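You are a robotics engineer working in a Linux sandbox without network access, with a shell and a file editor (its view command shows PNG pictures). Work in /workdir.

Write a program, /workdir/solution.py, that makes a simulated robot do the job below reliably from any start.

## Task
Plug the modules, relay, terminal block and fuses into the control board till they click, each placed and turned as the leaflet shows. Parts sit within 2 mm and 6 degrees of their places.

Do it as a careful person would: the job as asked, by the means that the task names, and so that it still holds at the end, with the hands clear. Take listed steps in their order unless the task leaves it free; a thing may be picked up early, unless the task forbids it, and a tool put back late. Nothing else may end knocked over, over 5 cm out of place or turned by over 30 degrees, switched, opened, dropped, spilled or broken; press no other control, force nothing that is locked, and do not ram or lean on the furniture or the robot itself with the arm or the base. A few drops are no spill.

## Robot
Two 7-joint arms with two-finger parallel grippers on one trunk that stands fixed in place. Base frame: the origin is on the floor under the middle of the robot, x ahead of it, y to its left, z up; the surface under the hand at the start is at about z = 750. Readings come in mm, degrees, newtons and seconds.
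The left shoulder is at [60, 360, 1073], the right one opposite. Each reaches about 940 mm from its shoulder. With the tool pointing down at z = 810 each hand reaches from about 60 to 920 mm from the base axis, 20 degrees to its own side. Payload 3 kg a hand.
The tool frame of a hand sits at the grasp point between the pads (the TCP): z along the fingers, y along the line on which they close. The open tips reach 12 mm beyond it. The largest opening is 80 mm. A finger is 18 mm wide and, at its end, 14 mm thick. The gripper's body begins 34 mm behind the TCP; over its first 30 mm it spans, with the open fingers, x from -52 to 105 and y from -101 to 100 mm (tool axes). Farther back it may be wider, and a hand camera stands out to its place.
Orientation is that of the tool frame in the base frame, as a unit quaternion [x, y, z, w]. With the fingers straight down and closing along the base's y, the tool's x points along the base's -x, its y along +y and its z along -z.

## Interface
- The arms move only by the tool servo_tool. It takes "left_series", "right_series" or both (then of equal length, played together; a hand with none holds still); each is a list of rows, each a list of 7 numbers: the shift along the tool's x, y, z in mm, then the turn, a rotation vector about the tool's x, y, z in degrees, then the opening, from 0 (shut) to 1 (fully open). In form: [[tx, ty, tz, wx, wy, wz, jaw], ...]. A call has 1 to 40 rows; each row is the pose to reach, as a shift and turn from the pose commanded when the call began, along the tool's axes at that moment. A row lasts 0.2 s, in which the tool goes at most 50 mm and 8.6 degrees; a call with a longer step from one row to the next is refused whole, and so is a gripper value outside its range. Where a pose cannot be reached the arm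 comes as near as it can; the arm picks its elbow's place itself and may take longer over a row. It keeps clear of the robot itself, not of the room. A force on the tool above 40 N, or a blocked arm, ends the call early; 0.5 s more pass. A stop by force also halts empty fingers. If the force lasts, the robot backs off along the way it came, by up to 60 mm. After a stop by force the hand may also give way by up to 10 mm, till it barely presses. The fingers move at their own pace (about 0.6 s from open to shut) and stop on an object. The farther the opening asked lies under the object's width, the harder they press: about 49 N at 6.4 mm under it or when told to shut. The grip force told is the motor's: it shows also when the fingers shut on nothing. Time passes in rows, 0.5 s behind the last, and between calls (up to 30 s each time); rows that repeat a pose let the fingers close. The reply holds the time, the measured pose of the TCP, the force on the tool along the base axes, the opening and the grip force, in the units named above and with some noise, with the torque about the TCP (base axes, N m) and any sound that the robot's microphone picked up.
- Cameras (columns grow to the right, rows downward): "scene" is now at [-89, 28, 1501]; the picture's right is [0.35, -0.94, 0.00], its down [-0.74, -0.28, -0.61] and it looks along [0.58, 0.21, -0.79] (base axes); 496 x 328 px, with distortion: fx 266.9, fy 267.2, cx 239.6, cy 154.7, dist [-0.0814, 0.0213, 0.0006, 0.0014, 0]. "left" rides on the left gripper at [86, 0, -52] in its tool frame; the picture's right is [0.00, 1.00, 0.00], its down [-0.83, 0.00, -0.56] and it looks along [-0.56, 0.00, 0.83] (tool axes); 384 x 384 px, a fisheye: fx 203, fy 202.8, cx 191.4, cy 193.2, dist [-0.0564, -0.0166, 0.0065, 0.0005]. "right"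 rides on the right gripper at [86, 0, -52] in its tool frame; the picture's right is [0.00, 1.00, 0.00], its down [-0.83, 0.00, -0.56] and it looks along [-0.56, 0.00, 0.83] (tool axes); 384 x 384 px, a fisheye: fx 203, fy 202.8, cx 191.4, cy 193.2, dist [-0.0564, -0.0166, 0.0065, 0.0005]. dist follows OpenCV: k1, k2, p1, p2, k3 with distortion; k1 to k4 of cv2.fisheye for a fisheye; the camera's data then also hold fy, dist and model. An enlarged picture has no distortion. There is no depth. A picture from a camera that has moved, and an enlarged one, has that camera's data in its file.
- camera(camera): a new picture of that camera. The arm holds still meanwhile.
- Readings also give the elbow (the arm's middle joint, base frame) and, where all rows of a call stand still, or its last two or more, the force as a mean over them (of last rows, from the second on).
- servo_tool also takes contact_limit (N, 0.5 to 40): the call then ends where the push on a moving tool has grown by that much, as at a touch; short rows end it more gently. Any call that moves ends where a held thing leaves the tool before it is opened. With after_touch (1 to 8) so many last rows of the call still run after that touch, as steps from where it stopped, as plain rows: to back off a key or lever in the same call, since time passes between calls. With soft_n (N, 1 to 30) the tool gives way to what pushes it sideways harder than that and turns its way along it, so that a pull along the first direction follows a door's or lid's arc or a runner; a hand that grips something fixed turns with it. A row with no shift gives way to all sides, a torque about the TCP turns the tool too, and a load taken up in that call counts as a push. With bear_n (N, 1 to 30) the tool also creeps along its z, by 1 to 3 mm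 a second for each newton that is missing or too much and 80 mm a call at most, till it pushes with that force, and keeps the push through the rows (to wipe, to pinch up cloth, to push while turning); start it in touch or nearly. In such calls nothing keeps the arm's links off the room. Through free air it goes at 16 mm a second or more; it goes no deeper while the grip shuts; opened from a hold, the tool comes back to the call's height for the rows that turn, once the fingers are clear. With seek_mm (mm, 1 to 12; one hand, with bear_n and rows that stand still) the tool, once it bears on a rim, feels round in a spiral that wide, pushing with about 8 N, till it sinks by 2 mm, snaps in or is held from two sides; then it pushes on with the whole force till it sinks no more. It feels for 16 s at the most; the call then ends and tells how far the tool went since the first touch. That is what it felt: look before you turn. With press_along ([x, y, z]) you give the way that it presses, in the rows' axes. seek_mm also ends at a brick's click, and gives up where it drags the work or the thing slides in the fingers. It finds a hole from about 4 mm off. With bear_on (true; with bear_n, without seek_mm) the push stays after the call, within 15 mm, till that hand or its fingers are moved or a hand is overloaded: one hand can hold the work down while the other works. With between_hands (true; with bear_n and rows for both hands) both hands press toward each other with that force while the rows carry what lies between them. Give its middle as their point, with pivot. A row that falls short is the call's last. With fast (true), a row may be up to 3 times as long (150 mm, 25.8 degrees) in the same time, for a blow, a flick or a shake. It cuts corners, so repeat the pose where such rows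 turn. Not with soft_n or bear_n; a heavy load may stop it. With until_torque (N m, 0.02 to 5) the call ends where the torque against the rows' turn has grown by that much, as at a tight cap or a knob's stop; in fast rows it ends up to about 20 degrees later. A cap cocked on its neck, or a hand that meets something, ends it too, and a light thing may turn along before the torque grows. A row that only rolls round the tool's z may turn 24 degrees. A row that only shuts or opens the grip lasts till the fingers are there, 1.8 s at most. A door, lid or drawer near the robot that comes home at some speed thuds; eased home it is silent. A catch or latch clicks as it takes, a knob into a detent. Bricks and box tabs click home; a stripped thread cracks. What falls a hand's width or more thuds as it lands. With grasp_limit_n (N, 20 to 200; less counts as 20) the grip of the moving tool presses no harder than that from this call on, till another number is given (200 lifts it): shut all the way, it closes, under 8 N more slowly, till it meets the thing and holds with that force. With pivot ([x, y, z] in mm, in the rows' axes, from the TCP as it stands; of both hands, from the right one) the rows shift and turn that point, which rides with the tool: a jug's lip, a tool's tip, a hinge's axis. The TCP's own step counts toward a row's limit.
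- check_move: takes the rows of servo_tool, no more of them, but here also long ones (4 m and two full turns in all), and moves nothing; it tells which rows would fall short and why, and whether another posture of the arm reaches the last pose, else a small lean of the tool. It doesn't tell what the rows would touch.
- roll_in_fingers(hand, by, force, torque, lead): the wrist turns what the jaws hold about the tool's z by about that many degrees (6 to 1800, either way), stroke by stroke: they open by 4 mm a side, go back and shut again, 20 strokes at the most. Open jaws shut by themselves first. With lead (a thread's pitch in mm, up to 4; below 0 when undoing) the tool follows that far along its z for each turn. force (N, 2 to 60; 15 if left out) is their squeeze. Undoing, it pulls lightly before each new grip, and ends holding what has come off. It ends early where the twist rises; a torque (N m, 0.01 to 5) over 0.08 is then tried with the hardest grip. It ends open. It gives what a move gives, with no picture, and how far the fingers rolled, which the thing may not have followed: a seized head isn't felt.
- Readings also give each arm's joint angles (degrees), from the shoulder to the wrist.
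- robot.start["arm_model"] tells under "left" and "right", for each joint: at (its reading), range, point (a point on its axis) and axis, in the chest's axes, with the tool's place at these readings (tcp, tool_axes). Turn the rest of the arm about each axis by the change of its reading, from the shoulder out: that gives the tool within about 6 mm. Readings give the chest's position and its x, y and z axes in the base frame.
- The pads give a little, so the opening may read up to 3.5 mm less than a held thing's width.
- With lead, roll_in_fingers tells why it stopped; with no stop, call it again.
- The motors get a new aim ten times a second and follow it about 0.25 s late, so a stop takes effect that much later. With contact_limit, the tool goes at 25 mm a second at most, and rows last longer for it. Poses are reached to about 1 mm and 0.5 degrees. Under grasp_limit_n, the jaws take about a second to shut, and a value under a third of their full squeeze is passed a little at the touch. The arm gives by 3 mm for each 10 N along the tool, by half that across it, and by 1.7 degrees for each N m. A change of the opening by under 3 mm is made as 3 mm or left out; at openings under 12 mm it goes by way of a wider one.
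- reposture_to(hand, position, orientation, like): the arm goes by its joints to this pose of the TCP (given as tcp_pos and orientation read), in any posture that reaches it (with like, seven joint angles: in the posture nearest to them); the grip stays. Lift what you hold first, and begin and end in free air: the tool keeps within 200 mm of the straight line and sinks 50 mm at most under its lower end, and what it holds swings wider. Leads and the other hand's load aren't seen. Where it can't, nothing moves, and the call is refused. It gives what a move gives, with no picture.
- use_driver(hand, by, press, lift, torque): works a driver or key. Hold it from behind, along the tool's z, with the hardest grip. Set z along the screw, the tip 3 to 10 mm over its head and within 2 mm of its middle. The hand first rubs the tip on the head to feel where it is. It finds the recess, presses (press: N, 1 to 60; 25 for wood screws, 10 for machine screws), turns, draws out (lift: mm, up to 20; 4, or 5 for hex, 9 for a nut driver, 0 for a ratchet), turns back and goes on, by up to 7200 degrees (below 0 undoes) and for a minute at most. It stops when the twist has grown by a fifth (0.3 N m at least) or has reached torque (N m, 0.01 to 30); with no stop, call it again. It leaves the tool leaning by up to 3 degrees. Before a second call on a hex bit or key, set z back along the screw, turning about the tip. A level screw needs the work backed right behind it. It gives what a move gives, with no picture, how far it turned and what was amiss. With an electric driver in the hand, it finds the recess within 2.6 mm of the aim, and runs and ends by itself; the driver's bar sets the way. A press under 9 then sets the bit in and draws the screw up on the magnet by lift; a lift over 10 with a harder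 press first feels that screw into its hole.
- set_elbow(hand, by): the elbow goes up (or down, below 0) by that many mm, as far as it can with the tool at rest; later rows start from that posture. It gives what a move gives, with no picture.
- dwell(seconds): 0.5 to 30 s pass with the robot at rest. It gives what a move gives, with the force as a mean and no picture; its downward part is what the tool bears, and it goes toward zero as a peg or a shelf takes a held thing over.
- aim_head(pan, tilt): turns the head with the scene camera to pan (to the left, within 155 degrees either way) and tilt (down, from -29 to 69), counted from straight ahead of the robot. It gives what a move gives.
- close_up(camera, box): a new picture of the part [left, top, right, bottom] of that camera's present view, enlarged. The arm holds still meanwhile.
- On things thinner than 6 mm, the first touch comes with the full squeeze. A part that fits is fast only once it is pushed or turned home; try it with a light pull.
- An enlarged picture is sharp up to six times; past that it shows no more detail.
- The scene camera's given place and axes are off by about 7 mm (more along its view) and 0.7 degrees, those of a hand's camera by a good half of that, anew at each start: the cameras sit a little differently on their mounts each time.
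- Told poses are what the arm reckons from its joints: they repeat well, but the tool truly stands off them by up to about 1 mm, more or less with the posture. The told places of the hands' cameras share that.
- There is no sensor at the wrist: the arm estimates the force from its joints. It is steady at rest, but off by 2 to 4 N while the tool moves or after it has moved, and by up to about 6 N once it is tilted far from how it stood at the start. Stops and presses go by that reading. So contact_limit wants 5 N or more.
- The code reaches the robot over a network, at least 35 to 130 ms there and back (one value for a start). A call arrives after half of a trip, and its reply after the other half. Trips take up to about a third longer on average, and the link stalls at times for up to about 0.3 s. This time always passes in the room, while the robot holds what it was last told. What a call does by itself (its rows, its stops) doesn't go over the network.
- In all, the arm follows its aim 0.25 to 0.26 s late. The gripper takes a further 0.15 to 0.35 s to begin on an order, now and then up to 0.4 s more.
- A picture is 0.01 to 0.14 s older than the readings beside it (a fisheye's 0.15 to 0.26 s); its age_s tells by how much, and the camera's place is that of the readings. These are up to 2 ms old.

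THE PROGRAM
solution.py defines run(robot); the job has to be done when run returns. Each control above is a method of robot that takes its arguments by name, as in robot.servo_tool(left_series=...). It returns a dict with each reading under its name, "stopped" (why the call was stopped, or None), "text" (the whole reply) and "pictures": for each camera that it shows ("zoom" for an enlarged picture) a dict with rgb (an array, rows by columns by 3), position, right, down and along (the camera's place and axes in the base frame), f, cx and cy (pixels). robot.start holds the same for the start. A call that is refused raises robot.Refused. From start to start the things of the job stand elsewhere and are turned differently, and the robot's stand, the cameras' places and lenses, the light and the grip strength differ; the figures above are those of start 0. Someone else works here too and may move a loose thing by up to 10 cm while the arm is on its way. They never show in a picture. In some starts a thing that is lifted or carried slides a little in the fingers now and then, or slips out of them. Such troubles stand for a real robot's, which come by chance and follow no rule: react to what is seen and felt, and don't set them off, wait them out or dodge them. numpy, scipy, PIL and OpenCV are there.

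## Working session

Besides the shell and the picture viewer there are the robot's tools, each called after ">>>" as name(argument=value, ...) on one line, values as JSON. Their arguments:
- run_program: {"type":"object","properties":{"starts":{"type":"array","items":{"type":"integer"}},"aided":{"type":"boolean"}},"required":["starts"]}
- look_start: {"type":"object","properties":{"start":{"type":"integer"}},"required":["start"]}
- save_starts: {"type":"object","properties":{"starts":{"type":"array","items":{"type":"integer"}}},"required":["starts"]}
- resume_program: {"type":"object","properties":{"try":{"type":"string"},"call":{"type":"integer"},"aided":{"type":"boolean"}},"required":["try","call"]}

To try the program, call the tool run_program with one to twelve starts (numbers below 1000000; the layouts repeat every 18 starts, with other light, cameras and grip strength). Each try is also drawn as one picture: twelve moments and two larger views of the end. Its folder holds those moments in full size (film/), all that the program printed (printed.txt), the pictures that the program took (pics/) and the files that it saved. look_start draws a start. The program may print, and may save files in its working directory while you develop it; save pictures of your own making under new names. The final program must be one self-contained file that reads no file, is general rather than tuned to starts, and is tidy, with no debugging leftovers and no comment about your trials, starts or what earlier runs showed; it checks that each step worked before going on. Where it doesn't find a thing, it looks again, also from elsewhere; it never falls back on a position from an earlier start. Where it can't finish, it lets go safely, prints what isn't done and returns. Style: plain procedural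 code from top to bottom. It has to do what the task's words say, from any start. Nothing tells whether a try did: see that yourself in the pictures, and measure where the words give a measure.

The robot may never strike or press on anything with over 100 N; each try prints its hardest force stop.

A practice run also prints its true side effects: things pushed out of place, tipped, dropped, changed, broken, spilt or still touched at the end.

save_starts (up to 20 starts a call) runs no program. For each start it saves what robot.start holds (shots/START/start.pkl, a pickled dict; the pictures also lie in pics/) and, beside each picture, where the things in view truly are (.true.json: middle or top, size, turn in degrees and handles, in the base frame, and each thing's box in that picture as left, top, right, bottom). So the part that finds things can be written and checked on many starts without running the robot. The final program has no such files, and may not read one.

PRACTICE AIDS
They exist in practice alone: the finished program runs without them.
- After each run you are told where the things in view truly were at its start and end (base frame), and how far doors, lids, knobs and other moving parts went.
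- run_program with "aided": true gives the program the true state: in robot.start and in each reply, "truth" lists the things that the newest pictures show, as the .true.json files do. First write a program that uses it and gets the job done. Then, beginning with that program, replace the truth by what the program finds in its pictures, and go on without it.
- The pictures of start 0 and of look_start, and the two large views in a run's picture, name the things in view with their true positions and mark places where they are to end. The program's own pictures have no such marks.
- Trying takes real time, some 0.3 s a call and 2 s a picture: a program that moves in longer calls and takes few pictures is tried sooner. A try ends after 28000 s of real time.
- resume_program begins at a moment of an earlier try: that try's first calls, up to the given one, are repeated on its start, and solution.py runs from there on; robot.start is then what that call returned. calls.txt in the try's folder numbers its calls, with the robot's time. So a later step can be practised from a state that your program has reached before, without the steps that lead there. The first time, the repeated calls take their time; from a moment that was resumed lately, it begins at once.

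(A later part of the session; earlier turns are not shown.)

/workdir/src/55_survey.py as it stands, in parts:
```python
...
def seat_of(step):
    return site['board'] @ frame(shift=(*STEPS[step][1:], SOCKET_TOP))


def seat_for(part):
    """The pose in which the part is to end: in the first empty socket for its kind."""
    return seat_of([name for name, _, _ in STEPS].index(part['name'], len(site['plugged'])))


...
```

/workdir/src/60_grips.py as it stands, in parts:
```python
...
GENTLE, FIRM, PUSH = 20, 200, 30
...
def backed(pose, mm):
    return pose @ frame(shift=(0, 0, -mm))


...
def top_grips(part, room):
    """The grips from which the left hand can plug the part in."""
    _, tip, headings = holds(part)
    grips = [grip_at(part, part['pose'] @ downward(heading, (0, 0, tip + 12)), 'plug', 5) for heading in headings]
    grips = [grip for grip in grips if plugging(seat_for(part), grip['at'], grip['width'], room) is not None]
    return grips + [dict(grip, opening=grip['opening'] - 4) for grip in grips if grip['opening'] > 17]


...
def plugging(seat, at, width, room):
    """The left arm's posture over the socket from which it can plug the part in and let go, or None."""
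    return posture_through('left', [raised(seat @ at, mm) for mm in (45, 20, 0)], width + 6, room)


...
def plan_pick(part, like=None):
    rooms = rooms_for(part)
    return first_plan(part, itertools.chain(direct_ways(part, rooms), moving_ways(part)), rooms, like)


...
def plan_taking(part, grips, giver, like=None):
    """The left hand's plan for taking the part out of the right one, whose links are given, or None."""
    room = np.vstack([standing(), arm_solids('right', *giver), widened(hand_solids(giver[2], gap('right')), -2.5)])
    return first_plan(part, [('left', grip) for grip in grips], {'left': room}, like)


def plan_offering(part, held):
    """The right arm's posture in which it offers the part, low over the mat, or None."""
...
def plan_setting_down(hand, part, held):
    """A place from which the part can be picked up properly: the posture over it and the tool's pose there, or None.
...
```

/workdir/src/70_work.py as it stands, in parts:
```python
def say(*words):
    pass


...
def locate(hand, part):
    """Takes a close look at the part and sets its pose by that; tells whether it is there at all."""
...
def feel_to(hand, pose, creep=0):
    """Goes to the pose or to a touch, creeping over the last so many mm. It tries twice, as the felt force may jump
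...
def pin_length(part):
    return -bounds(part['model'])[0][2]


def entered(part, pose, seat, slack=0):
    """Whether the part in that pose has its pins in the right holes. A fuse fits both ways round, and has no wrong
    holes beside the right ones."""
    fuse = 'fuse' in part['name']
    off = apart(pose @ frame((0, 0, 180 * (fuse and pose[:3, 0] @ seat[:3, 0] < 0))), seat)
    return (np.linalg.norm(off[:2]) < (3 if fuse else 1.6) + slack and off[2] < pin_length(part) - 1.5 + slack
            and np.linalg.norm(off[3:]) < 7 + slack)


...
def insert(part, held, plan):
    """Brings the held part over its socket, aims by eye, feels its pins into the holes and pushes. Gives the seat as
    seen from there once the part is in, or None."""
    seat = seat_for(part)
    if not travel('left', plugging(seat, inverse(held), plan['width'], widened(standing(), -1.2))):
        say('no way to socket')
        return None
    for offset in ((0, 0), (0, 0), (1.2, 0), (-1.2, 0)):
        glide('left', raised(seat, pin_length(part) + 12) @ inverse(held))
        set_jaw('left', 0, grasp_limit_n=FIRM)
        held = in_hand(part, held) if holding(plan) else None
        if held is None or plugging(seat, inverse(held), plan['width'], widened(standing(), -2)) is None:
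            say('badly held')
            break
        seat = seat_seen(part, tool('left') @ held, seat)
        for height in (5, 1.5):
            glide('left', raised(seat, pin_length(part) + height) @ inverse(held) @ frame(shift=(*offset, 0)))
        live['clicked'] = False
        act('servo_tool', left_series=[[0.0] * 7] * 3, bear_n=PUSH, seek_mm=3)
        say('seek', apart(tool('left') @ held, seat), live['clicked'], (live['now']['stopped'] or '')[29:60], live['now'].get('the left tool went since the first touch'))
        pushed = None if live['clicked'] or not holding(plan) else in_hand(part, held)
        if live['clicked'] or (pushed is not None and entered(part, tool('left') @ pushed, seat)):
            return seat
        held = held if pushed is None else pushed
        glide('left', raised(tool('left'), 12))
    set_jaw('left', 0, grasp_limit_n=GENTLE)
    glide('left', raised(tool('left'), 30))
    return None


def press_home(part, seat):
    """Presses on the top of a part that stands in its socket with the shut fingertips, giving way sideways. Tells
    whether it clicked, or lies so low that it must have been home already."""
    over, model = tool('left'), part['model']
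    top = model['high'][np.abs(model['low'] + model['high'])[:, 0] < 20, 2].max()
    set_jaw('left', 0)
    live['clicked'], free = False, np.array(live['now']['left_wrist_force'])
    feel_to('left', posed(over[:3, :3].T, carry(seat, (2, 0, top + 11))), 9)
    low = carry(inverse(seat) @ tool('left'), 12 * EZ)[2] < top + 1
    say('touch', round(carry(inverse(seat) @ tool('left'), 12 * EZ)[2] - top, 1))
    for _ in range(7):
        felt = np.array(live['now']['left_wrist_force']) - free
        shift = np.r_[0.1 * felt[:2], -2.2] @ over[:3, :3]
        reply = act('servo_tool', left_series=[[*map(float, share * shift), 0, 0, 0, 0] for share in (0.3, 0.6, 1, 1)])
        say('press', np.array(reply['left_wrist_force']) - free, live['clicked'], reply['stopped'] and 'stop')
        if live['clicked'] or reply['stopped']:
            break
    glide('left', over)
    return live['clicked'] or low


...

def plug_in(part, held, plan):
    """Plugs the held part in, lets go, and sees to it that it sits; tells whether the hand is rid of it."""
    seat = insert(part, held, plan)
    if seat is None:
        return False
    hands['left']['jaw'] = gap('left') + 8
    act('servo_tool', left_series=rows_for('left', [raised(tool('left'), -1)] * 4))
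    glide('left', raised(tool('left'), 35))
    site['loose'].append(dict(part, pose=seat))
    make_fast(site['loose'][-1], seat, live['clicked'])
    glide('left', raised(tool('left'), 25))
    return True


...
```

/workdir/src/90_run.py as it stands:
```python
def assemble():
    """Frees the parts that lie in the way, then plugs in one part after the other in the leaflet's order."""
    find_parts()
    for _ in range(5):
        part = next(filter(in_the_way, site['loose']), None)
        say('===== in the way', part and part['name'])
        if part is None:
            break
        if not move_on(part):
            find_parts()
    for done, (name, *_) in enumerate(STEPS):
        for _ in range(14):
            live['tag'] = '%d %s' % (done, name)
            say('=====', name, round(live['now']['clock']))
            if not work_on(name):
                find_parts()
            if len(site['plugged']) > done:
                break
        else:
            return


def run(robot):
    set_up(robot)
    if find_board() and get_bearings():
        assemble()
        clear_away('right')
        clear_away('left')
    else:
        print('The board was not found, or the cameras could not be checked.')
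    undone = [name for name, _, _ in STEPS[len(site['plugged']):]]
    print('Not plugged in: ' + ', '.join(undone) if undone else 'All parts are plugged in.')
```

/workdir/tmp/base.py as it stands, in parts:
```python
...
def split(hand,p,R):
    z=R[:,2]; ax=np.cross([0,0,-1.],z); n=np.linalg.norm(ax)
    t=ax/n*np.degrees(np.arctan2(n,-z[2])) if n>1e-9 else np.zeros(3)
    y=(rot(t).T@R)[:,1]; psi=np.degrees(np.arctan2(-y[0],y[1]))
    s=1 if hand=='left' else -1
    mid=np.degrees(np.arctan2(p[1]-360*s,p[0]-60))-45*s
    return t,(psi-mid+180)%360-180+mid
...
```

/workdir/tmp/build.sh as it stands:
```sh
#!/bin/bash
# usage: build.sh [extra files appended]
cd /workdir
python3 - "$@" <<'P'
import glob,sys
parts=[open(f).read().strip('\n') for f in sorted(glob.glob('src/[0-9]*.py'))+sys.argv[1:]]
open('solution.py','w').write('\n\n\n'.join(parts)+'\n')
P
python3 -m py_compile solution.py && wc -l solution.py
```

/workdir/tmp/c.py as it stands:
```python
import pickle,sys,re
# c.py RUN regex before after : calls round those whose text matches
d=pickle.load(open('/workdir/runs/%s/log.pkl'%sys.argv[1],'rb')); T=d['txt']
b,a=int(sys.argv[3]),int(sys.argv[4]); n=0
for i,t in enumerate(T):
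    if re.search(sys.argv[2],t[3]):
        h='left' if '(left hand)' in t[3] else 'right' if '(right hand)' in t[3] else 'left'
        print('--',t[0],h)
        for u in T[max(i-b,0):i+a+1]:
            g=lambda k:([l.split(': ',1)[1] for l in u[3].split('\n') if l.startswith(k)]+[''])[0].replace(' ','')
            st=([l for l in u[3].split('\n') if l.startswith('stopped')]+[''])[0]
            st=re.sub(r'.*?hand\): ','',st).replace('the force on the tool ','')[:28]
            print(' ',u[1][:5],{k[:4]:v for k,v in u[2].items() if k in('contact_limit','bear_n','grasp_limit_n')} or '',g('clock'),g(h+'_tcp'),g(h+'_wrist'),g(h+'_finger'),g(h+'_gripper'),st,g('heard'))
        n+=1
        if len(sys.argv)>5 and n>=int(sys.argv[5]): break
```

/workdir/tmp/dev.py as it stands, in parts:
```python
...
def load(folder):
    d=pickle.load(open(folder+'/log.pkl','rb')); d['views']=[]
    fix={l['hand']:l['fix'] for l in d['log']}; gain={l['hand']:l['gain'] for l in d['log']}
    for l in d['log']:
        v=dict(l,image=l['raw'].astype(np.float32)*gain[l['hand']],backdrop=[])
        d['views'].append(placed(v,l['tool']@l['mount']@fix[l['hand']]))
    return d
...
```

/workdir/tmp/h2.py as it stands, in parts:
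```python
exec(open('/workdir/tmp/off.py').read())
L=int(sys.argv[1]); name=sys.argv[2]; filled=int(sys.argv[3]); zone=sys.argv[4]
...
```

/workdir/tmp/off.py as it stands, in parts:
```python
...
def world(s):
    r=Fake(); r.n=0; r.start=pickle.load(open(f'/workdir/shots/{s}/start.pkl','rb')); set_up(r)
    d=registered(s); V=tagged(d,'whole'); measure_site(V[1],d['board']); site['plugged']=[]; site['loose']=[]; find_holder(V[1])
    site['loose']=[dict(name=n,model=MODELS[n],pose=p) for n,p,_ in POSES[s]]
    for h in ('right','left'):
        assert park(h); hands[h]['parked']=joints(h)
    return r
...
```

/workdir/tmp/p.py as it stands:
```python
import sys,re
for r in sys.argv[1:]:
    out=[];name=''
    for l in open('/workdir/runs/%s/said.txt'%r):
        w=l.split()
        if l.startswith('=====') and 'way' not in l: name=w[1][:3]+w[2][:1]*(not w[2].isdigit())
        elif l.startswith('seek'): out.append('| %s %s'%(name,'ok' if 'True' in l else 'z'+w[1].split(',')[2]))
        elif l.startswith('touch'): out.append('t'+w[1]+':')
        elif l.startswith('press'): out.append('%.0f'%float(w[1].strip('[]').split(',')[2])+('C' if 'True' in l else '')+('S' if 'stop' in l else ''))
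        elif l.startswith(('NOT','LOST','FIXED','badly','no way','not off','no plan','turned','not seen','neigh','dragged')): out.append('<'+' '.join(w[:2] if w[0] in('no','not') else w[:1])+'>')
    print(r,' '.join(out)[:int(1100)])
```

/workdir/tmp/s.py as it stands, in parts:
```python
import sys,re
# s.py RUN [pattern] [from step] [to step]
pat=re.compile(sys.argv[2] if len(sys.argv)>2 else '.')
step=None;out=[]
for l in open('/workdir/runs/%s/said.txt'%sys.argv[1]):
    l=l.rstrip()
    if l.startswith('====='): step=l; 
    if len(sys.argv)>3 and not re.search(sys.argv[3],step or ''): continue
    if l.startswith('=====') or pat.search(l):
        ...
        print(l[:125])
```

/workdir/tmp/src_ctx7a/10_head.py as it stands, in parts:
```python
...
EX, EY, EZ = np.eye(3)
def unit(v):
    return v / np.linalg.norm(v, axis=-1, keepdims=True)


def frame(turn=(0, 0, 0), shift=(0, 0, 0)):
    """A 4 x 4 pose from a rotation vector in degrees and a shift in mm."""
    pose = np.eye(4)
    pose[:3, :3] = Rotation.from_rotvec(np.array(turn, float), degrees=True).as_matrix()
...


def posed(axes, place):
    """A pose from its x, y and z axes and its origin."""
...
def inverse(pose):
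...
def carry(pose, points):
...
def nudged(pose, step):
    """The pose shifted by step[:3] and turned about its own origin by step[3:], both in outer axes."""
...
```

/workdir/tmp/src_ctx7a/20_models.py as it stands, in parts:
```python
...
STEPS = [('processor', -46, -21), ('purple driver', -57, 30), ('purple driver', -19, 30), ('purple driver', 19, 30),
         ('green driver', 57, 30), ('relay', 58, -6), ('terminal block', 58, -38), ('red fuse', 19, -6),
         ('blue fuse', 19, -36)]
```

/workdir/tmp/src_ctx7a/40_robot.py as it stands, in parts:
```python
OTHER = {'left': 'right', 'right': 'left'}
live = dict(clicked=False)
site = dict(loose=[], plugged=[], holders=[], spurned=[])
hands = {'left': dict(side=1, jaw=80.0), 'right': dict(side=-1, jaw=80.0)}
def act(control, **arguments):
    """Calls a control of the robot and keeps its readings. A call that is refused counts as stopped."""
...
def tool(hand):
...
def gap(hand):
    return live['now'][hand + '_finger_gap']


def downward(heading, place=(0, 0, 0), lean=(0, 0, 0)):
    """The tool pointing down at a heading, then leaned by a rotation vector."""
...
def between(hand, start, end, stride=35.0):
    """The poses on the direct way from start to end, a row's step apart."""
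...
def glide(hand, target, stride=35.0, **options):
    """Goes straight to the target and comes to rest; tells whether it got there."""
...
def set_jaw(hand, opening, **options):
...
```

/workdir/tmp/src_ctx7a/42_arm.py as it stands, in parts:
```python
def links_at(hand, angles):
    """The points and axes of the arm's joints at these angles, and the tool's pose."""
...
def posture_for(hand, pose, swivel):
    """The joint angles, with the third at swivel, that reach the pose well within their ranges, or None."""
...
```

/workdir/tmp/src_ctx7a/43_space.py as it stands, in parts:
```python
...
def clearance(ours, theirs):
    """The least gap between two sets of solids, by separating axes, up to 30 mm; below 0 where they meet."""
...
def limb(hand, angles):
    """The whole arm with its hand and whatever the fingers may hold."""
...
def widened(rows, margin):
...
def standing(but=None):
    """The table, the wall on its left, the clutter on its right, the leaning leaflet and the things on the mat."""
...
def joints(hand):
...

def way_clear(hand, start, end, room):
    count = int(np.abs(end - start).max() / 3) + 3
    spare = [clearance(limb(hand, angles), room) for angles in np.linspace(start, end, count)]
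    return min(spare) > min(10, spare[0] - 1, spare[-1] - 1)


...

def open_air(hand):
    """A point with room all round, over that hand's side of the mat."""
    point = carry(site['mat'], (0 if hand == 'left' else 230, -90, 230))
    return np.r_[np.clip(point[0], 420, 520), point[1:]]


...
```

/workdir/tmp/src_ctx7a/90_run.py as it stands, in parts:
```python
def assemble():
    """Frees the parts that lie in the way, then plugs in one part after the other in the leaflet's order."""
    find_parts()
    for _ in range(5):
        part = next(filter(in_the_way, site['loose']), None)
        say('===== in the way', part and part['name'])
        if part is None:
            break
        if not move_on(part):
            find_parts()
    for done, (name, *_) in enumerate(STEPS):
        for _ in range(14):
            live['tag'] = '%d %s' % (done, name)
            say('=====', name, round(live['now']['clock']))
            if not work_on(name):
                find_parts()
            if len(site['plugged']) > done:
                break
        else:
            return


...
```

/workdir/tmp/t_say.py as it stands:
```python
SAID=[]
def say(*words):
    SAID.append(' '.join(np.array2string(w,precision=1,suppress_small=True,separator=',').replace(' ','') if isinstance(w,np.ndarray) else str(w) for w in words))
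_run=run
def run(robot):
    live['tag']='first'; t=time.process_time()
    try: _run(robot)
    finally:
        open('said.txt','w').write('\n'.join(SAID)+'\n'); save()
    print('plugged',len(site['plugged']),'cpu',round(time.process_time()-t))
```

```bash
cd /workdir; python3 tmp/c.py 024_start14 'left the tool' 5 1 1 | cut -c1-140; python3 tmp/c.py 024_start7 'left the tool' 3 1 1 | cut -c1-140; python3 tmp/s.py 024_start7 'LOST|plan' | grep -A3 -B3 LOST | cut -c1-100; python3 - <<'P'
import pickle
d=pickle.load(open('/workdir/runs/024_start15/log.pkl','rb'))
T=[t for t in d['txt'] if t[0].startswith('2 ')]
g=lambda x,k:([l.split(': ',1)[1] for l in x.split('\n') if l.startswith(k)]+[''])[0].replace(' ','')
for t in T[8:22]: print(t[1],t[2].get('hand'),g(t[3],'clock'),g(t[3],'right_tcp'),g(t[3],'right_joint a'),g(t[3],'stopped')[:60])
P
grep -i refus runs/024_start15/calls.txt | head -3; tail -3 runs/024_start15/calls.txt | cut -c1-200
```

```text
-- 1 purple driver left
  servo {'cont': 7} 154.7 [538.2,252.2,841.3] [-0.2,0.1,1.9] 21.1 0.0  
  servo {'gras': 20} 156.7 [537.9,252.0,841.4] [-0.4,-0.4,1.4] 10.4 21.2  
  servo  158.1 [537.9,252.0,841.3] [-0.4,-0.2,0.8] 10.4 21.0  
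  servo  159.2 [538.0,251.8,841.3] [0.0,-0.3,0.5] 10.4 21.2  
  repos  163.1 [538.0,252.1,841.2] [-0.4,-0.9,0.8] 10.4 20.9  
  repos  165.3 [584.2,349.1,894.9] [-0.6,-0.8,0.1] 0.0 12.0 the held thing left the tool 
  servo  166.9 [583.8,349.2,894.0] [-0.9,-1.0,0.0] 12.0 0.1  thud
-- 3 purple driver left
  servo {'gras': 20} 346.5 [656.1,447.2,774.3] [-0.1,0.1,5.8] 19.9 19.7  
  servo {'cont': 30} 347.8 [652.5,446.1,783.7] [-1.1,1.0,0.8] 19.9 19.5  
  servo  348.9 [644.5,441.5,822.3] [1.1,0.8,0.8] 19.9 19.3  
  repos  356.1 [495.5,249.1,910.0] [1.9,0.5,-0.1] 10.1 0.1 the held thing left the tool thud
  servo {'cont': 9} 362.0 [495.6,249.5,780.9] [0.6,-0.6,1.9] 0.0 22.1  
plan left plug [-55.3,-0.2,0,0.2] 11.2 [89.3,-110.6,80.7]
===== purple driver 323
plan left move [6.5,-13.5,0,115.5] 26.2 [-171.7,60.3,6.8]
LOST [31.6,-103.5,18.4] 0.0
===== purple driver 376
plan left plug [-0.3,0.3,0,72.4] 13.8 [-156,16.4,10.1]
===== green driver 427
servo_tool None 212.3 [362.7,373.9,766.0] [69.8,71.7,-0.7,49.2,-11.0,57.3,83.0] 
servo_tool None 213.6 [360.8,373.3,775.7] [70.0,69.8,-0.7,51.1,-11.0,57.4,83.2] 
servo_tool None 214.7 [353.2,375.6,815.3] [70.5,64.8,-0.6,54.5,-11.0,59.2,83.4] 
reposture_to right 214.7 [353.2,375.6,815.3] [70.5,64.8,-0.6,54.5,-11.0,59.2,83.4] 
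reposture_to right 214.7 [353.2,375.6,815.3] [70.5,64.8,-0.6,54.5,-11.0,59.2,83.4] 
reposture_to right 216.7 [383.1,298.3,888.1] [66.4,43.1,-1.0,82.8,-11.6,51.8,80.4] 
reposture_to right 216.7 [383.1,298.3,888.1] [66.4,43.1,-1.0,82.8,-11.6,51.8,80.4] 
reposture_to right 217.7 [323.8,292.0,810.1] [70.8,45.9,-1.5,90.3,-13.4,42.7,87.4] 
servo_tool None 218.7 [322.6,291.3,780.4] [70.7,49.2,-1.5,89.4,-13.4,40.4,87.8] 
servo_tool None 219.8 [322.5,291.7,770.2] [70.8,50.4,-1.6,88.9,-13.5,39.7,88.0] 
servo_tool None 221.6 [323.0,291.6,766.0] [70.8,50.9,-1.6,88.7,-13.5,39.4,88.0] theforceonthetoolchangedbyasmuchaswasasked;thecommandedposen
servo_tool None 223.0 [322.8,291.5,765.9] [70.8,50.8,-1.7,89.0,-13.6,39.0,88.2] theforceonthetoolchangedbyasmuchaswasasked;thecommandedposen
servo_tool None 224.5 [322.8,291.5,766.0] [70.8,50.8,-1.7,89.0,-13.6,39.0,88.2] 
servo_tool None 225.7 [314.3,292.6,815.1] [71.4,44.8,-1.3,91.5,-13.2,42.5,88.1] 
384 549.3 s servo_tool
385 550.4 s servo_tool
386 553.3 s reposture_to
```

```bash
cd /workdir; grep -n -E ' 21[3-7]\.[0-9] s' runs/024_start15/calls.txt; python3 - <<'P'
import pickle,numpy as np
np.set_printoptions(precision=1,suppress=True,linewidth=170)
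g=lambda x,k:([l.split(': ',1)[1] for l in x.split('\n') if l.startswith(k)]+[''])[0].replace(' ','')
for r in ('024_start15','024_start10'):
    d=pickle.load(open('/workdir/runs/%s/log.pkl'%r,'rb')); T=d['txt']; n=0
    for i,t in enumerate(T):
        if t[1]=='reposture_to' and t[2]['hand']=='right' and (t[0][0]=='1' or t[0][0]=='2') and 5<float(g(t[3],'right_finger'))<21:
            ref=t[3]==T[i-1][3]
            print(r,'REF' if ref else 'ok ',g(T[i-1][3],'right_joint a'),'->',np.array(t[2]['like']),np.array(t[2]['position']),g(t[3],'left_tcp')); n+=1
            if ref and r=='024_start15' and not 'A' in globals(): A=t[2]
            if n>5: break
print(A)
P
```

```text
142:142 213.6 s servo_tool
143:143 214.7 s servo_tool
144:144 216.7 s reposture_to
145:145 217.7 s reposture_to
024_start15 ok  [65.4,43.3,0.7,93.7,-0.3,42.2,-71.4] -> [  70.9   45.8    0.    92.7   97.8   13.5 -111.7] [337.7 330.4 831.6] [399.9,551.1,1231.4]
024_start15 REF [70.5,64.8,-0.6,54.5,-11.0,59.2,83.4] -> [  68.7   45.4    0.    93.1  122.8   20.7 -137.2] [337.7 330.4 831.6] [400.0,550.9,1231.5]
024_start15 REF [70.5,64.8,-0.6,54.5,-11.0,59.2,83.4] -> [  62.6   30.4    0.   107.5  112.4   24.1 -130.9] [379.6 264.2 908. ] [400.0,550.9,1231.5]
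024_start15 ok  [70.5,64.8,-0.6,54.5,-11.0,59.2,83.4] -> [ 66.2  43.2  -0.6  82.7 -11.9  52.   80.6] [382.6 298.7 887.6] [400.1,550.6,1231.5]
024_start15 REF [66.4,43.1,-1.0,82.8,-11.6,51.8,80.4] -> [  68.7   45.4    0.    93.1  122.8   20.7 -137.2] [337.7 330.4 831.6] [400.1,550.6,1231.5]
024_start15 ok  [66.4,43.1,-1.0,82.8,-11.6,51.8,80.4] -> [ 69.6  45.8   0.   90.3 -14.7  43.   88.1] [323.2 291.7 810.5] [400.1,551.0,1231.4]
024_start10 REF [30.2,63.6,37.7,67.7,-39.0,62.0,-201.6] -> [  52.3   53.7    0.    79.9   73.6   26.8 -100.4] [537.2 280.2 831.6] [399.8,500.4,1231.9]
024_start10 ok  [30.2,63.6,37.7,67.7,-39.0,62.0,-201.6] -> [  48.8   35.     0.    99.4   74.1   29.  -103.7] [527.7 208.8 914. ] [399.7,500.4,1231.9]
024_start10 ok  [46.1,34.9,3.2,99.6,72.1,27.9,-103.1] -> [  52.3   53.7    0.    79.9   73.6   26.8 -100.4] [537.2 280.2 831.6] [399.5,500.7,1232.0]
024_start10 ok  [54.2,52.7,1.5,76.1,-2.4,50.7,65.4] -> [54.4 53.4  0.  75.6 -1.1 50.8 64.1] [493.6 241.7 810.7] [399.6,500.2,1231.8]
024_start10 ok  [53.1,53.1,1.7,75.4,-2.1,51.5,64.3] -> [54.3 53.5  0.  75.4 -0.5 51.  63.7] [493.5 241.7 810.6] [399.8,500.1,1231.8]
024_start10 ok  [53.6,53.3,1.1,75.3,-2.4,51.4,65.5] -> [54.4 53.6  0.  75.3 -1.4 51.  64.8] [493.5 241.8 809.8] [399.8,500.1,1231.8]
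{'hand': 'right', 'position': [337.68183224877606, 330.4157653754808, 831.5766942311313], 'like': [68.67290850587894, 45.36401343021639, 0.0, 93.14770239011939, 122.77909403299886, 20.74872159559563, -137.1707457780901], 'orientation': [-0.6271891235053586, 0.6272046100981633, 0.32650096598952, 0.32656591928139295]}
```

```bash
cd /workdir; python3 - <<'P'
def rep(a,b):
    global s
    assert s.count(a)==1,(s.count(a),a); s=s.replace(a,b)
s=open('src/43_space.py').read()
a=s.index('def way_clear'); b=s.index('def open_air')
s=s[:a]+'''def swing_fits(hand, start, end):
    """Whether the tool keeps near its straight line, and above the floor that the robot sets for such a swing."""
    places = np.array([links_at(hand, angles)[2][:3, 3] for angles in np.linspace(start, end, 9)])
    stray = np.linalg.norm(places - np.linspace(places[0], places[-1], 9), axis=1).max()
    return stray < 190 and places[:, 2].min() > places[[0, -1], 2].min() - 42


def way_clear(hand, stops, room):
    """Whether the arm keeps clear of the room through these postures; near their ends it may be as close as there."""
    legs = list(zip(stops, stops[1:]))
    if any(stop is None for stop in stops) or not all(swing_fits(hand, *leg) for leg in legs):
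        return False
    ends = [(links_at(hand, stop)[2][:3, 3], clearance(limb(hand, stop), room) - 1) for stop in (stops[0], stops[-1])]
    for start, end in legs:
        for angles in np.linspace(start, end, int(np.abs(end - start).max() / 3) + 3):
            place = links_at(hand, angles)[2][:3, 3]
            least = min(9, *(spare + np.linalg.norm(place - there) / 15 for there, spare in ends))
            if clearance(limb(hand, angles), room) < least:
                return False
    return True


def eased(hand, angles, toward):
    """The posture with the tool drawn a little way toward a point in the open."""
    pose = links_at(hand, angles)[2]
    way = toward - pose[:3, 3]
    return posture_for(hand, nudged(pose, np.r_[way * min(1, 110 / (np.linalg.norm(way) + 1)), 0, 0, 0]), angles[2])


def wide_routes(hand, start, goal):
    """Stops between two postures for a few long swings, by way of the open air."""
    yield []
    middle = open_air(hand)
    out, hub, into = eased(hand, start, middle), posture_for(hand, downward(0, middle), 0), eased(hand, goal, middle)
    yield from ([into], [out], [out, into], [hub], [out, hub], [hub, into], [out, hub, into])


def low_routes(hand, start, goal):
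    """Stops a short way apart between two postures, on or a little above the tool's straight line."""
    ends = [links_at(hand, angles)[2] for angles in (start, goal)]
    for rise, forth, stride in itertools.product((0, 15, 30, 55, 90), (0, 40), (150, 90)):
        poses = between(hand, *ends, stride)[:-1]
        swivels = np.linspace(start[2], goal[2], len(poses) + 2)[1:-1]
        inward = [forth * unit((open_air(hand) - pose[:3, 3]) * (1, 1, 0)) + rise * EZ for pose in poses]
        yield [posture_for(hand, frame(shift=way) @ pose, swivel) for way, pose, swivel in zip(inward, poses, swivels)]


def travel(hand, goal):
    """Takes the arm to a posture by a way that is clear of everything known, and a low one if it carries a part;
    tells whether it got there."""
    room = np.vstack([standing(), widened(limb(OTHER[hand], joints(OTHER[hand])), 10)])
    kinds = (low_routes, wide_routes) if hands[hand]['jaw'] == 0 and gap(hand) > 1.5 else (wide_routes, low_routes)
    for kind in kinds if goal is not None else []:
        start = joints(hand)
        for route in kind(hand, start, goal):
            if way_clear(hand, [start, *route, goal], room):
                if all(swing_to(hand, stop) for stop in [*route, goal]):
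                    return True
                if not (live['now']['stopped'] or '').startswith('refused'):
                    return False
                if np.abs(joints(hand) - start).max() > 3:
                    break
    return False


'''+s[b:]
open('src/43_space.py','w').write(s)

s=open('src/70_work.py').read()
rep("off[2] < pin_length(part) - 1.5 + slack","off[2] < pin_length(part) + 0.7 + slack")
rep("""        act('servo_tool', left_series=[[0.0] * 7] * 3, bear_n=PUSH, seek_mm=3)
""","""        sank = 'sank' in (act('servo_tool', left_series=[[0.0] * 7] * 3, bear_n=PUSH, seek_mm=3)['stopped'] or '')
""")
rep("(pushed is not None and entered(part, tool('left') @ pushed, seat))","(sank and pushed is not None and entered(part, tool('left') @ pushed, seat))")
a=s.index('def press_home'); b=s.index('def plug_in')
s=s[:a]+'''def press_home(part, seat, stroke):
    """Presses on the top of a part that stands in its socket with the shut fingertips, giving way sideways, and ends
    with a firm stroke of so many mm. Tells whether it clicked, or lay so low that it was home already."""
    over, model = tool('left'), part['model']
    top = model['high'][np.abs(model['low'] + model['high'])[:, 0] < 20, 2].max()
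    set_jaw('left', 0)
    live['clicked'], free, gone = False, np.array(live['now']['left_wrist_force']), np.array([0, 0, -2.0])
    feel_to('left', posed(over[:3, :3].T, carry(seat, (2, 0, top + 11))), 9)
    low = carry(inverse(seat) @ tool('left'), 12 * EZ)[2] < top + 0.8
    say('touch', round(carry(inverse(seat) @ tool('left'), 12 * EZ)[2] - top, 1))
    for _ in range(12):
        force = np.array(live['now']['left_wrist_force'])
        last = np.linalg.norm(force) > 30
        shift = unit(gone) * stroke * (not low) if last else np.r_[0.13 * (force - free)[:2], -2.6]
        gone += shift
        rows = [[*map(float, share * shift @ over[:3, :3]), 0, 0, 0, 0] for share in (0.5, 1, 1)]
        reply = act('servo_tool', left_series=rows)
        say('press', np.array(reply['left_wrist_force']) - free, live['clicked'], reply['stopped'] and 'stop')
        if last or live['clicked'] or reply['stopped']:
            break
    glide('left', over)
    return live['clicked'] or low


def make_fast(part, seat, home):
    """Looks whether the part under the left hand stands in its socket, presses it down unless it is known to be home,
    and notes it as plugged in; tells whether it is."""
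    for stroke in (9, 12, 12, None):
        if not locate('left', part) or not entered(part, part['pose'], seat, 2.5 * home):
            break
        if home:
            site['plugged'].append(dict(part, pose=seat_for(part)))
            site['loose'] = [other for other in site['loose'] if other is not part]
            return True
        home = stroke is not None and press_home(part, seat, stroke)
    say('NOT SEATED')
    return False


'''+s[b:]
open('src/70_work.py','w').write(s)
s=open('src/90_run.py').read()
rep("""        for _ in range(14):
""","""        unseen = 0
        for _ in range(14):
""")
rep("""            if len(site['plugged']) > done:
                break
        else:
            return
""","""            unseen += all(part['name'] != name for part in site['loose'])
            if len(site['plugged']) > done or unseen > 2:
                break
        if len(site['plugged']) == done:
            return
""")
open('src/90_run.py','w').write(s)
P
cat > tmp/h4.py <<'P'
exec(open('/workdir/tmp/off.py').read())
# carry routes offline: prints max extra height and number of legs
_sw=swing_to; LEG=[]
def swing_to(hand,angles):
    LEG.append((joints(hand),angles)); return _sw(hand,angles)
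def put(hand,angles,g):
    _sw(hand,angles); live['now']=dict(live['now'],**{hand+'_finger_gap':g}); hands[hand]['jaw']=0
def go(hand,goal):
    LEG.clear(); t=time.time(); ok=travel(hand,goal)
    if not ok: return 'FAIL'
    z=max(links_at(hand,q)[2][2,3] for a,b in LEG for q in np.linspace(a,b,6))-site['mat'][2,3]
    return '%d/%.0f%s'%(len(LEG),z,'(%.0fs)'%(time.time()-t) if time.time()-t>3 else '')
def rest(hand):
    put(hand,hands[hand]['parked'],30); hands[hand]['jaw']=30
def job(s):
    world(s); out=[]
    for k,(name,_,_) in enumerate(STEPS):
        part=max((p for p in site['loose'] if p['name']==name),key=lambda p:-p['pose'][1,3]); o=name[:2]+':'
        for _ in range(2):
            plan=plan_pick(part)
            if plan is None: o+='none'; break
            h=plan['hand']; held=inverse(plan['at']); site['loose']=[p for p in site['loose'] if p is not part]
            put(h,posture_for(h,backed(plan['pose'],50),plan['posture'][2]),plan['width'])
            if plan['use']=='give':
                g=plan_offering(part,held); o+='o'+go(h,g); put(h,g,plan['width'])
                q=dict(part,pose=links_at(h,g)[2]@held); plan=plan_taking(q,top_grips(q,standing()),links_at(h,g)); rest(h); h='left'
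                put(h,posture_for(h,plan['pose'],plan['posture'][2]),plan['width'])
            if plan['use']=='plug':
                o+='p'+go(h,plugging(seat_for(part),plan['at'],plan['width'],standing())); rest(h); break
            r=plan_setting_down(h,part,held); o+='m'+go(h,r[0]); rest(h)
            part['pose']=r[1]@held; site['loose'].append(part)
        out.append(o); site['loose']=[p for p in site['loose'] if p is not part]; site['plugged'].append(dict(part,pose=seat_of(k)))
    return ' '.join([str(s)]+out)
with Pool(2) as p: print('\n'.join(p.map(job,list(map(int,sys.argv[1:])) or range(18),1)))
P
timeout 570 python3 tmp/h4.py 14 15 10 7 0 3
```

```text
14 pr:p5/83 pu:m1/62o5/80p7/90 pu:m3/62o6/80p2/90 pu:m3/90o6/80p2/90 gr:m2/62o5/80p2/90 re:o3/80p4/90 te:o3/80p4/89 re:o4/80p4/90 bl:m2/62o5/80p4/90
15 pr:m3/64p1/83 pu:o3/80p4/90 pu:m1/62o4/80p7/105 pu:m3/115o5/80p2/90 gr:m2/126o3/80p2/90 re:o3/80p4/90 te:m1/62o7/80p4/89 re:m3/61o4/80p4/90 bl:m2/61o2/80p4/90
10 pr:p6/83 pu:o7/80p2/90 pu:m13/157o6/80p2/90 pu:m3/62o5/80p2/90 gr:m2/63o2/80p2/90 re:m1/62o6/80p4/90 te:m1/67o4/80p4/89 re:m2/63o6/80p4/90 bl:o6/80p4/90
7 pr:p1/83 pu:m3/91o2/80p2/90 pu:m2/62o4/80p2/90 pu:m13/83o7/80p2/90 gr:o6/80p2/90 re:o2/80p4/90 te:m2/65o5/80p4/89 re:none bl:m1/62o4/80p4/90
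0 pr:p4/83 pu:o3/80p4/90 pu:m2/62o5/80p2/90 pu:m3/76o2/80p2/90 gr:o2/80p2/91 re:o4/80p4/90 te:m2/68o5/80p4/89 re:o6/80p4/90 bl:m2/68o2/80p4/90
3 pr:p3/83 pu:o4/80p2/90 pu:m2/62o6/80p2/90 pu:m2/62o6/80p2/90 gr:m2/62o3/80p2/90 re:o2/80p4/90 te:m2/61o5/80p4/89 re:o5/80p4/90 bl:m2/62o5/80p4/90
```

```bash
cd /workdir; tmp/build.sh tmp/t_log.py tmp/t_say.py; rm -f runs/02[0-3]*/log.pkl.bak
```

```text
1807 solution.py
```

>>> run_program(starts=[10,15,14,2,3,5])

```text
start 10: the program ran to its end; ended at 1007 s after 615 calls; force stops 0; side effects: none; picture: runs/025_start10/film.png
truly, at the start (base frame, mm): purple driver module middle [563.0, 497.0, 759.0], turned -137.0 degrees; purple driver module middle [569.0, 382.0, 759.0], turned -56.0 degrees; purple driver module middle [502.0, 240.0, 759.0], turned -87.0 degrees; green driver module middle [740.0, 209.0, 759.0], turned 126.0 degrees; processor module middle [497.0, 165.0, 760.0], turned 111.0 degrees; red blade fuse middle [743.0, 306.0, 754.0], turned 30.0 degrees; blue blade fuse middle [548.0, 140.0, 754.0], turned 39.0 degrees; orange relay middle [553.0, 260.0, 760.0], turned -17.0 degrees; terminal block middle [605.0, 193.0, 763.0], turned 77.0 degrees; glue bottle cap middle [620.0, -70.0, 901.0], turned -90.0 degrees; glue bottle middle [620.0, -70.0, 821.0], turned -90.0 degrees; parts holder middle [637.0, 190.0, 759.0], turned -90.0 degrees
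truly, at the end (base frame, mm): purple driver module middle [677.0, 361.0, 783.0], turned -89.0 degrees; purple driver module middle [677.0, 399.0, 783.0], turned -90.0 degrees; purple driver module middle [677.0, 437.0, 783.0], turned -90.0 degrees; green driver module middle [677.0, 323.0, 783.0], turned -90.0 degrees; processor module middle [625.0, 427.0, 780.0], turned -91.0 degrees; red blade fuse middle [641.0, 361.0, 782.0], turned -89.0 degrees; blue blade fuse middle [611.0, 361.0, 782.0], turned -90.0 degrees; orange relay middle [641.0, 322.0, 783.0], turned -91.0 degrees; terminal block middle [609.0, 322.0, 781.0], turned -90.0 degrees; glue bottle cap middle [620.0, -70.0, 901.0], turned -90.0 degrees; glue bottle middle [620.0, -70.0, 821.0], turned -90.0 degrees
All parts are plugged in.
plugged 9 cpu 186

start 15: the program ran to its end; ended at 927 s after 586 calls; force stops 1, the hardest at 40 N; side effects: none; picture: runs/025_start15/film.png
truly, at the start (base frame, mm): purple driver module middle [372.0, 372.0, 759.0], turned -7.0 degrees; purple driver module middle [332.0, 275.0, 759.0], turned 137.0 degrees; purple driver module middle [447.0, 548.0, 759.0], turned -108.0 degrees; green driver module middle [364.0, 466.0, 759.0], turned -51.0 degrees; processor module middle [321.0, 204.0, 760.0], turned 78.0 degrees; red blade fuse middle [494.0, 159.0, 753.0], turned 88.0 degrees; blue blade fuse middle [463.0, 157.0, 753.0], turned -151.0 degrees; orange relay middle [286.0, 323.0, 760.0], turned -101.0 degrees; terminal block middle [309.0, 372.0, 758.0], turned 0.0 degrees; glue bottle cap middle [420.0, -20.0, 901.0], turned -90.0 degrees; glue bottle middle [420.0, -20.0, 821.0], turned -90.0 degrees; parts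 holder middle [437.0, 240.0, 759.0], turned -90.0 degrees; control board leaflet middle [656.0, 424.0, 885.0], turned -99.0 degrees; desk lamp middle [801.0, -50.0, 978.0], turned -60.0 degrees
truly, at the end (base frame, mm): purple driver module middle [477.0, 449.0, 783.0], turned -90.0 degrees; purple driver module middle [477.0, 487.0, 783.0], turned -90.0 degrees; purple driver module middle [477.0, 411.0, 783.0], turned -90.0 degrees; green driver module middle [477.0, 373.0, 783.0], turned -90.0 degrees; processor module middle [425.0, 477.0, 781.0], turned -90.0 degrees; red blade fuse middle [441.0, 411.0, 782.0], turned -90.0 degrees; blue blade fuse middle [411.0, 411.0, 781.0], turned -90.0 degrees; orange relay middle [441.0, 372.0, 783.0], turned -90.0 degrees; terminal block middle [409.0, 372.0, 781.0], turned -90.0 degrees; glue bottle cap middle [420.0, -20.0, 901.0], turned -90.0 degrees; glue bottle middle [420.0, -20.0, 821.0], turned -90.0 degrees
All parts are plugged in.
plugged 9 cpu 154

start 14: the program ran to its end; ended at 1301 s after 847 calls; force stops 7, the hardest at 51 N; side effects: none; picture: runs/025_start14/film.png
truly, at the start (base frame, mm): purple driver module middle [678.0, 517.0, 759.0], turned -109.0 degrees; purple driver module middle [561.0, 249.0, 759.0], turned 21.0 degrees; purple driver module middle [531.0, 515.0, 759.0], turned -122.0 degrees; green driver module middle [570.0, 378.0, 759.0], turned -157.0 degrees; processor module middle [522.0, 110.0, 760.0], turned 132.0 degrees; red blade fuse middle [485.0, 67.0, 754.0], turned -91.0 degrees; orange relay middle [728.0, 138.0, 760.0], turned 122.0 degrees; terminal block middle [509.0, 282.0, 758.0], turned -137.0 degrees; glue bottle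 cap middle [620.0, -120.0, 901.0], turned -90.0 degrees; glue bottle middle [620.0, -120.0, 821.0], turned -90.0 degrees; parts holder middle [637.0, 140.0, 759.0], turned -90.0 degrees
truly, at the end (base frame, mm): purple driver module middle [677.0, 311.0, 783.0], turned -90.0 degrees; purple driver module middle [677.0, 387.0, 783.0], turned -90.0 degrees; purple driver module middle [677.0, 349.0, 783.0], turned -89.0 degrees; green driver module middle [677.0, 273.0, 783.0], turned -90.0 degrees; processor module middle [625.0, 377.0, 781.0], turned -90.0 degrees; red blade fuse middle [641.0, 311.0, 781.0], turned -91.0 degrees; blue blade fuse middle [611.0, 311.0, 781.0], turned -90.0 degrees; orange relay middle [641.0, 272.0, 783.0], turned -90.0 degrees; terminal block middle [609.0, 272.0, 781.0], turned -90.0 degrees; glue bottle cap middle [620.0, -120.0, 901.0], turned -90.0 degrees; glue bottle middle [620.0, -120.0, 821.0], turned -90.0 degrees
All parts are plugged in.
plugged 9 cpu 204

start 2: the program ran to its end; ended at 1374 s after 1022 calls; force stops 2, the hardest at 102 N; side effects: none; picture: runs/025_start2/film.png
truly, at the start (base frame, mm): purple driver module middle [571.0, 405.0, 759.0], turned 178.0 degrees; purple driver module middle [603.0, 249.0, 759.0], turned -54.0 degrees; purple driver module middle [619.0, 353.0, 759.0], turned -163.0 degrees; green driver module middle [587.0, 175.0, 759.0], turned -42.0 degrees; processor module middle [610.0, 101.0, 760.0], turned -118.0 degrees; red blade fuse middle [566.0, 337.0, 754.0], turned 7.0 degrees; blue blade fuse middle [632.0, 198.0, 762.0], turned -60.0 degrees; orange relay middle [542.0, 258.0, 760.0], turned 27.0 degrees; terminal block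 middle [733.0, 51.0, 763.0], turned -150.0 degrees; glue bottle cap middle [670.0, -170.0, 901.0], turned -90.0 degrees; glue bottle middle [670.0, -170.0, 821.0], turned -90.0 degrees; parts holder middle [750.0, 86.0, 759.0], turned -109.0 degrees
truly, at the end (base frame, mm): purple driver module middle [727.0, 262.0, 783.0], turned -90.0 degrees; purple driver module middle [727.0, 337.0, 783.0], turned -90.0 degrees; purple driver module middle [727.0, 299.0, 783.0], turned -90.0 degrees; green driver module middle [727.0, 223.0, 783.0], turned -90.0 degrees; processor module middle [675.0, 327.0, 781.0], turned -90.0 degrees; red blade fuse middle [719.0, 261.0, 775.0], turned -90.0 degrees; blue blade fuse middle [632.0, 198.0, 762.0], turned -60.0 degrees; orange relay middle [691.0, 222.0, 783.0], turned -90.0 degrees; terminal block middle [659.0, 222.0, 781.0], turned -90.0 degrees; glue bottle cap middle [670.0, -170.0, 901.0], turned -90.0 degrees; glue bottle middle [670.0, -170.0, 821.0], turned -90.0 degrees
Not plugged in: red fuse, blue fuse
plugged 7 cpu 329

start 3: the program ran to its end; ended at 939 s after 565 calls; force stops 0; side effects: none; picture: runs/025_start3/film.png
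truly, at the start (base frame, mm): purple driver module middle [429.0, 479.0, 759.0], turned -101.0 degrees; purple driver module middle [424.0, 308.0, 759.0], turned 2.0 degrees; purple driver module middle [675.0, 403.0, 759.0], turned -100.0 degrees; green driver module middle [672.0, 320.0, 759.0], turned 19.0 degrees; processor module middle [447.0, 212.0, 760.0], turned -2.0 degrees; red blade fuse middle [481.0, 260.0, 754.0], turned -58.0 degrees; blue blade fuse middle [684.0, 249.0, 754.0], turned 14.0 degrees; orange relay middle [517.0, 234.0, 760.0], turned 170.0 degrees; terminal block middle [468.0, 385.0, 758.0], turned -43.0 degrees; glue bottle cap middle [570.0, -20.0, 901.0], turned -90.0 degrees; glue bottle middle [570.0, -20.0, 821.0], turned -90.0 degrees; parts holder middle [587.0, 240.0, 759.0], turned -90.0 degrees
truly, at the end (base frame, mm): purple driver module middle [627.0, 449.0, 783.0], turned -90.0 degrees; purple driver module middle [627.0, 487.0, 783.0], turned -90.0 degrees; purple driver module middle [627.0, 411.0, 783.0], turned -90.0 degrees; green driver module middle [627.0, 373.0, 783.0], turned -90.0 degrees; processor module middle [575.0, 477.0, 780.0], turned -90.0 degrees; red blade fuse middle [591.0, 411.0, 782.0], turned -89.0 degrees; blue blade fuse middle [561.0, 411.0, 781.0], turned -89.0 degrees; orange relay middle [591.0, 372.0, 783.0], turned -89.0 degrees; terminal block middle [559.0, 372.0, 781.0], turned -90.0 degrees; glue bottle cap middle [570.0, -20.0, 901.0], turned -90.0 degrees; glue bottle middle [570.0, -20.0, 821.0], turned -90.0 degrees
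All parts are plugged in.
plugged 9 cpu 146

start 5: the program ran to its end; ended at 1196 s after 773 calls; force stops 0; side effects: none; picture: runs/025_start5/film.png
truly, at the start (base frame, mm): purple driver module middle [654.0, 403.0, 759.0], turned 106.0 degrees; purple driver module middle [533.0, 135.0, 759.0], turned -86.0 degrees; purple driver module middle [509.0, 260.0, 759.0], turned 73.0 degrees; green driver module middle [564.0, 438.0, 759.0], turned 54.0 degrees; processor module middle [534.0, 75.0, 760.0], turned 67.0 degrees; red blade fuse middle [555.0, 387.0, 754.0], turned -63.0 degrees; blue blade fuse middle [644.0, 176.0, 759.0], turned 1.0 degrees; orange relay middle [743.0, 66.0, 760.0], turned 90.0 degrees; terminal block middle [717.0, 118.0, 758.0], turned 59.0 degrees; glue bottle cap middle [620.0, -170.0, 901.0], turned -90.0 degrees; glue bottle middle [620.0, -170.0, 821.0], turned -90.0 degrees; parts holder middle [637.0, 90.0, 759.0], turned -90.0 degrees
truly, at the end (base frame, mm): purple driver module middle [677.0, 261.0, 783.0], turned -90.0 degrees; purple driver module middle [677.0, 337.0, 783.0], turned -90.0 degrees; purple driver module middle [677.0, 299.0, 783.0], turned -90.0 degrees; green driver module middle [677.0, 223.0, 783.0], turned -90.0 degrees; processor module middle [625.0, 327.0, 780.0], turned -90.0 degrees; red blade fuse middle [641.0, 260.0, 782.0], turned -89.0 degrees; blue blade fuse middle [611.0, 261.0, 782.0], turned -91.0 degrees; orange relay middle [641.0, 222.0, 783.0], turned -90.0 degrees; terminal block middle [609.0, 222.0, 781.0], turned -90.0 degrees; glue bottle cap middle [620.0, -170.0, 901.0], turned -90.0 degrees; glue bottle middle [620.0, -170.0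, 821.0], turned -90.0 degrees
All parts are plugged in.
plugged 9 cpu 177
```

```bash
cd /workdir; python3 tmp/p.py 025_start2 025_start14 025_start10 025_start15 025_start3 025_start5; python3 tmp/c.py 025_start2 'limit at 102' 6 3 | cut -c1-140; python3 tmp/s.py 025_start2 '.' 'red fuse' | sed -n 8,62p | cut -c1-100
```

```text
025_start2 | pro ok <no plan> | purd z3.5 t4.1: 8 12 16 22 25 28 9CS | purd z2.7 t3.4: 7 10 15 18 24 22C | purd z3. t3.8: 7 10 15 21 24 23C | gred z2.8 t3.6: 6 10 15 18 22 26 25C | rel ok | terb ok | redf z4.6 t5.5: 6 10 15 18 20 24 25 28 30 32 8S <NOT> <not seen> <not seen> <no plan> <no plan>
025_start14 | pro ok | purd ok | purd ok <no plan> | purd ok <LOST> | gred z3.6 t4.1: 7 10 16 21 25 23C | rel z4. t5.9: 5 9 15 18 20 21C | terb ok <turned> | redf z4.3 t5.3: 7 11 16 20 20C <turned> | bluf z5. <NOT> <turned> | bluf z2.4 t4.4: 7 10 16 20 24 31 8S t4.2: 6 10 17 21 27 31 5S t3.8: 7 11 17 22 28 30 6S <NOT> t3.4: 4 8 14 19 25 29 -1S t3.1: 6 9 15 20 25 29 36 5S t2.8: 7 11 17 22 28 32 6S <NOT> <LOST> t2.3: 14 18 24 29 36 3CS
025_start10 | pro ok | purd ok | purd ok | purd ok <no plan> | gred ok | rel ok | terb ok <turned> | redf ok | bluf z0.7 t2.9: 8 12 19 22 26C
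025_start15 | pro ok | purd ok | purd ok | purd ok | gred ok | rel ok | terb ok | redf ok | bluf ok
025_start3 | pro ok <no plan> | purd ok | purd ok | purd ok | gred ok | rel z4.1 t5.1: 8 12 19 22 29 25C | terb ok <turned> | redf ok <turned> | bluf ok
025_start5 | pro z-0.6 | pro z0.2 <NOT> <NOT> | pro z0.3 | pro z-0.4 <NOT> <NOT> | pro z0.2 <NOT> <NOT> | pro z-0.2 | pro z-0.1 <NOT> <NOT> | pro z-0. <NOT> <NOT> | pro ok | purd ok | purd ok | purd ok | gred ok | rel ok | terb ok <no plan> | redf z2. | redf z0.3 <badly> | redf ok <turned> | bluf ok
-- 7 red fuse left
  servo  936.7 [696.2,259.0,806.9] [0.9,0.2,18.0] 0.0 29.7  
  servo  937.9 [698.5,259.2,806.5] [2.9,1.1,22.0] 0.0 29.3  
  servo  939.0 [700.3,259.2,805.7] [7.4,1.2,23.3] 0.0 29.0  
  servo  940.2 [702.2,259.2,804.6] [9.0,1.1,25.6] 0.0 29.5  
  servo  941.3 [704.2,259.4,803.5] [9.9,-0.6,28.2] 0.0 28.9  
  servo  942.5 [706.2,259.4,802.3] [11.7,0.0,30.0] 0.0 29.5  
  servo  943.2 [698.6,259.2,790.6] [-1.6,-0.3,5.6] 0.0 29.2 passed its limit at 102 N (t 
  servo  944.4 [693.3,259.9,833.1] [-0.8,0.7,-2.3] 0.0 29.5  
  servo  946.2 [693.5,260.3,858.0] [-0.8,0.4,-1.6] 0.0 28.8  
  repos  951.2 [696.1,256.0,869.7] [0.2,0.1,-0.4] 0.0 29.2  
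===== red fuse 850
plan right give [-2.2,-0.4,0,-82.7] 18.5 [139.3,-115.8,0.8]
locate [-1.6,0.8,-0.8,0,0.5,1.8] m2.5 a0.74 low -2.4 tilt 88
locate [0.3,0.1,0.6,0.1,-0.4,0.1] m2.2 a0.72 low -1.8 tilt 88
down [1.1,-0.1,0.8,0,0.1,0] low
gap 17.5 18.5
plan left plug [-45.1,0.1,0,0.2] 5.2 [86.3,-110.1,76.7]
locate [-0.2,-1.1,0.7,1.2,2,-2.4] m2.6 a0.79 low 70.0 tilt 44
locate [0.2,0,-0.1,-0.1,0,0.3] m2.6 a0.83 low 69.9 tilt 44
down [0.2,0.5,-0.8,0,0.1,0.4] 
gap 4.2 5.2
offered off [0,-1.1,0.5,1.1,1.9,-2.1]
held [0,-0.3,0.1,1.1,1.8,-0.1] a0.63 0
board [-0.4,0,-0.5,0,-0.2,0] 0.99
seek [1.5,0,4.6,0.7,1.4,0.1]  sank [2.5, -0.2, -1.8]
held [-0.2,0.8,-0.2,-0.4,0,0.9] a0.46 0
locate [0.2,1.5,2.7,4.3,3.2,1.1] m2.0 a0.78 low 20.6 tilt 5
touch 5.5
press [-0.4,-0.1,6.5]
press [-0.4,0.5,9.8]
press [0,1.3,14.8]
press [0.7,0.1,17.6]
press [1,1.2,20.1]
press [3,2.1,24.1]
press [7.5,2.2,25.4]
press [9.1,2.1,27.7]
press [10,0.4,30.3]
press [11.8,1,32.1]
press [-1.5,0.7,7.7] stop
locate [1.2,2.7,-5.6,-64.7,-3.4,5] m-0.2 a0.30 low 12.7 tilt 61
NOT SEATED
===== red fuse 946
plan left plug [4.3,3,0,-89] 5.2 [17.7,-6.1,30.6]
locate [1.6,10.5,12,-3,178.1,1.3] m-0.8 a0.25 low 26.5 tilt 176
survey 2 ['bl']
survey 4 ['bl']
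survey 6 ['bl']
===== red fuse 1023
not seen
survey 2 ['bl']
survey 4 ['bl']
survey 6 ['bl']
===== red fuse 1100
not seen
survey 2 ['bl']
survey 4 ['bl']
survey 6 ['bl', 're']
===== red fuse 1171
plan left drag [8.6,-27.6,0,-101.7] 0 [-0.7,-5.1,10]
locate [-0.2,0.6,-0.3,-0.5,-1,0.1] m0.0 a0.37 low 0.2 tilt 88
survey 2 ['bl', 're']
===== red fuse 1200
plan left drag [14.5,-3.9,0,75] 0 [-1,-5.6,9.1]
locate [-0.3,-0.2,-0.3,-0.4,-0.4,0.4] m0.8 a0.36 low -0.7 tilt 86
locate [-0.6,1.5,-3.8,-2.5,117,125.1] m1.9 a0.35 low -1.7 tilt 4
```

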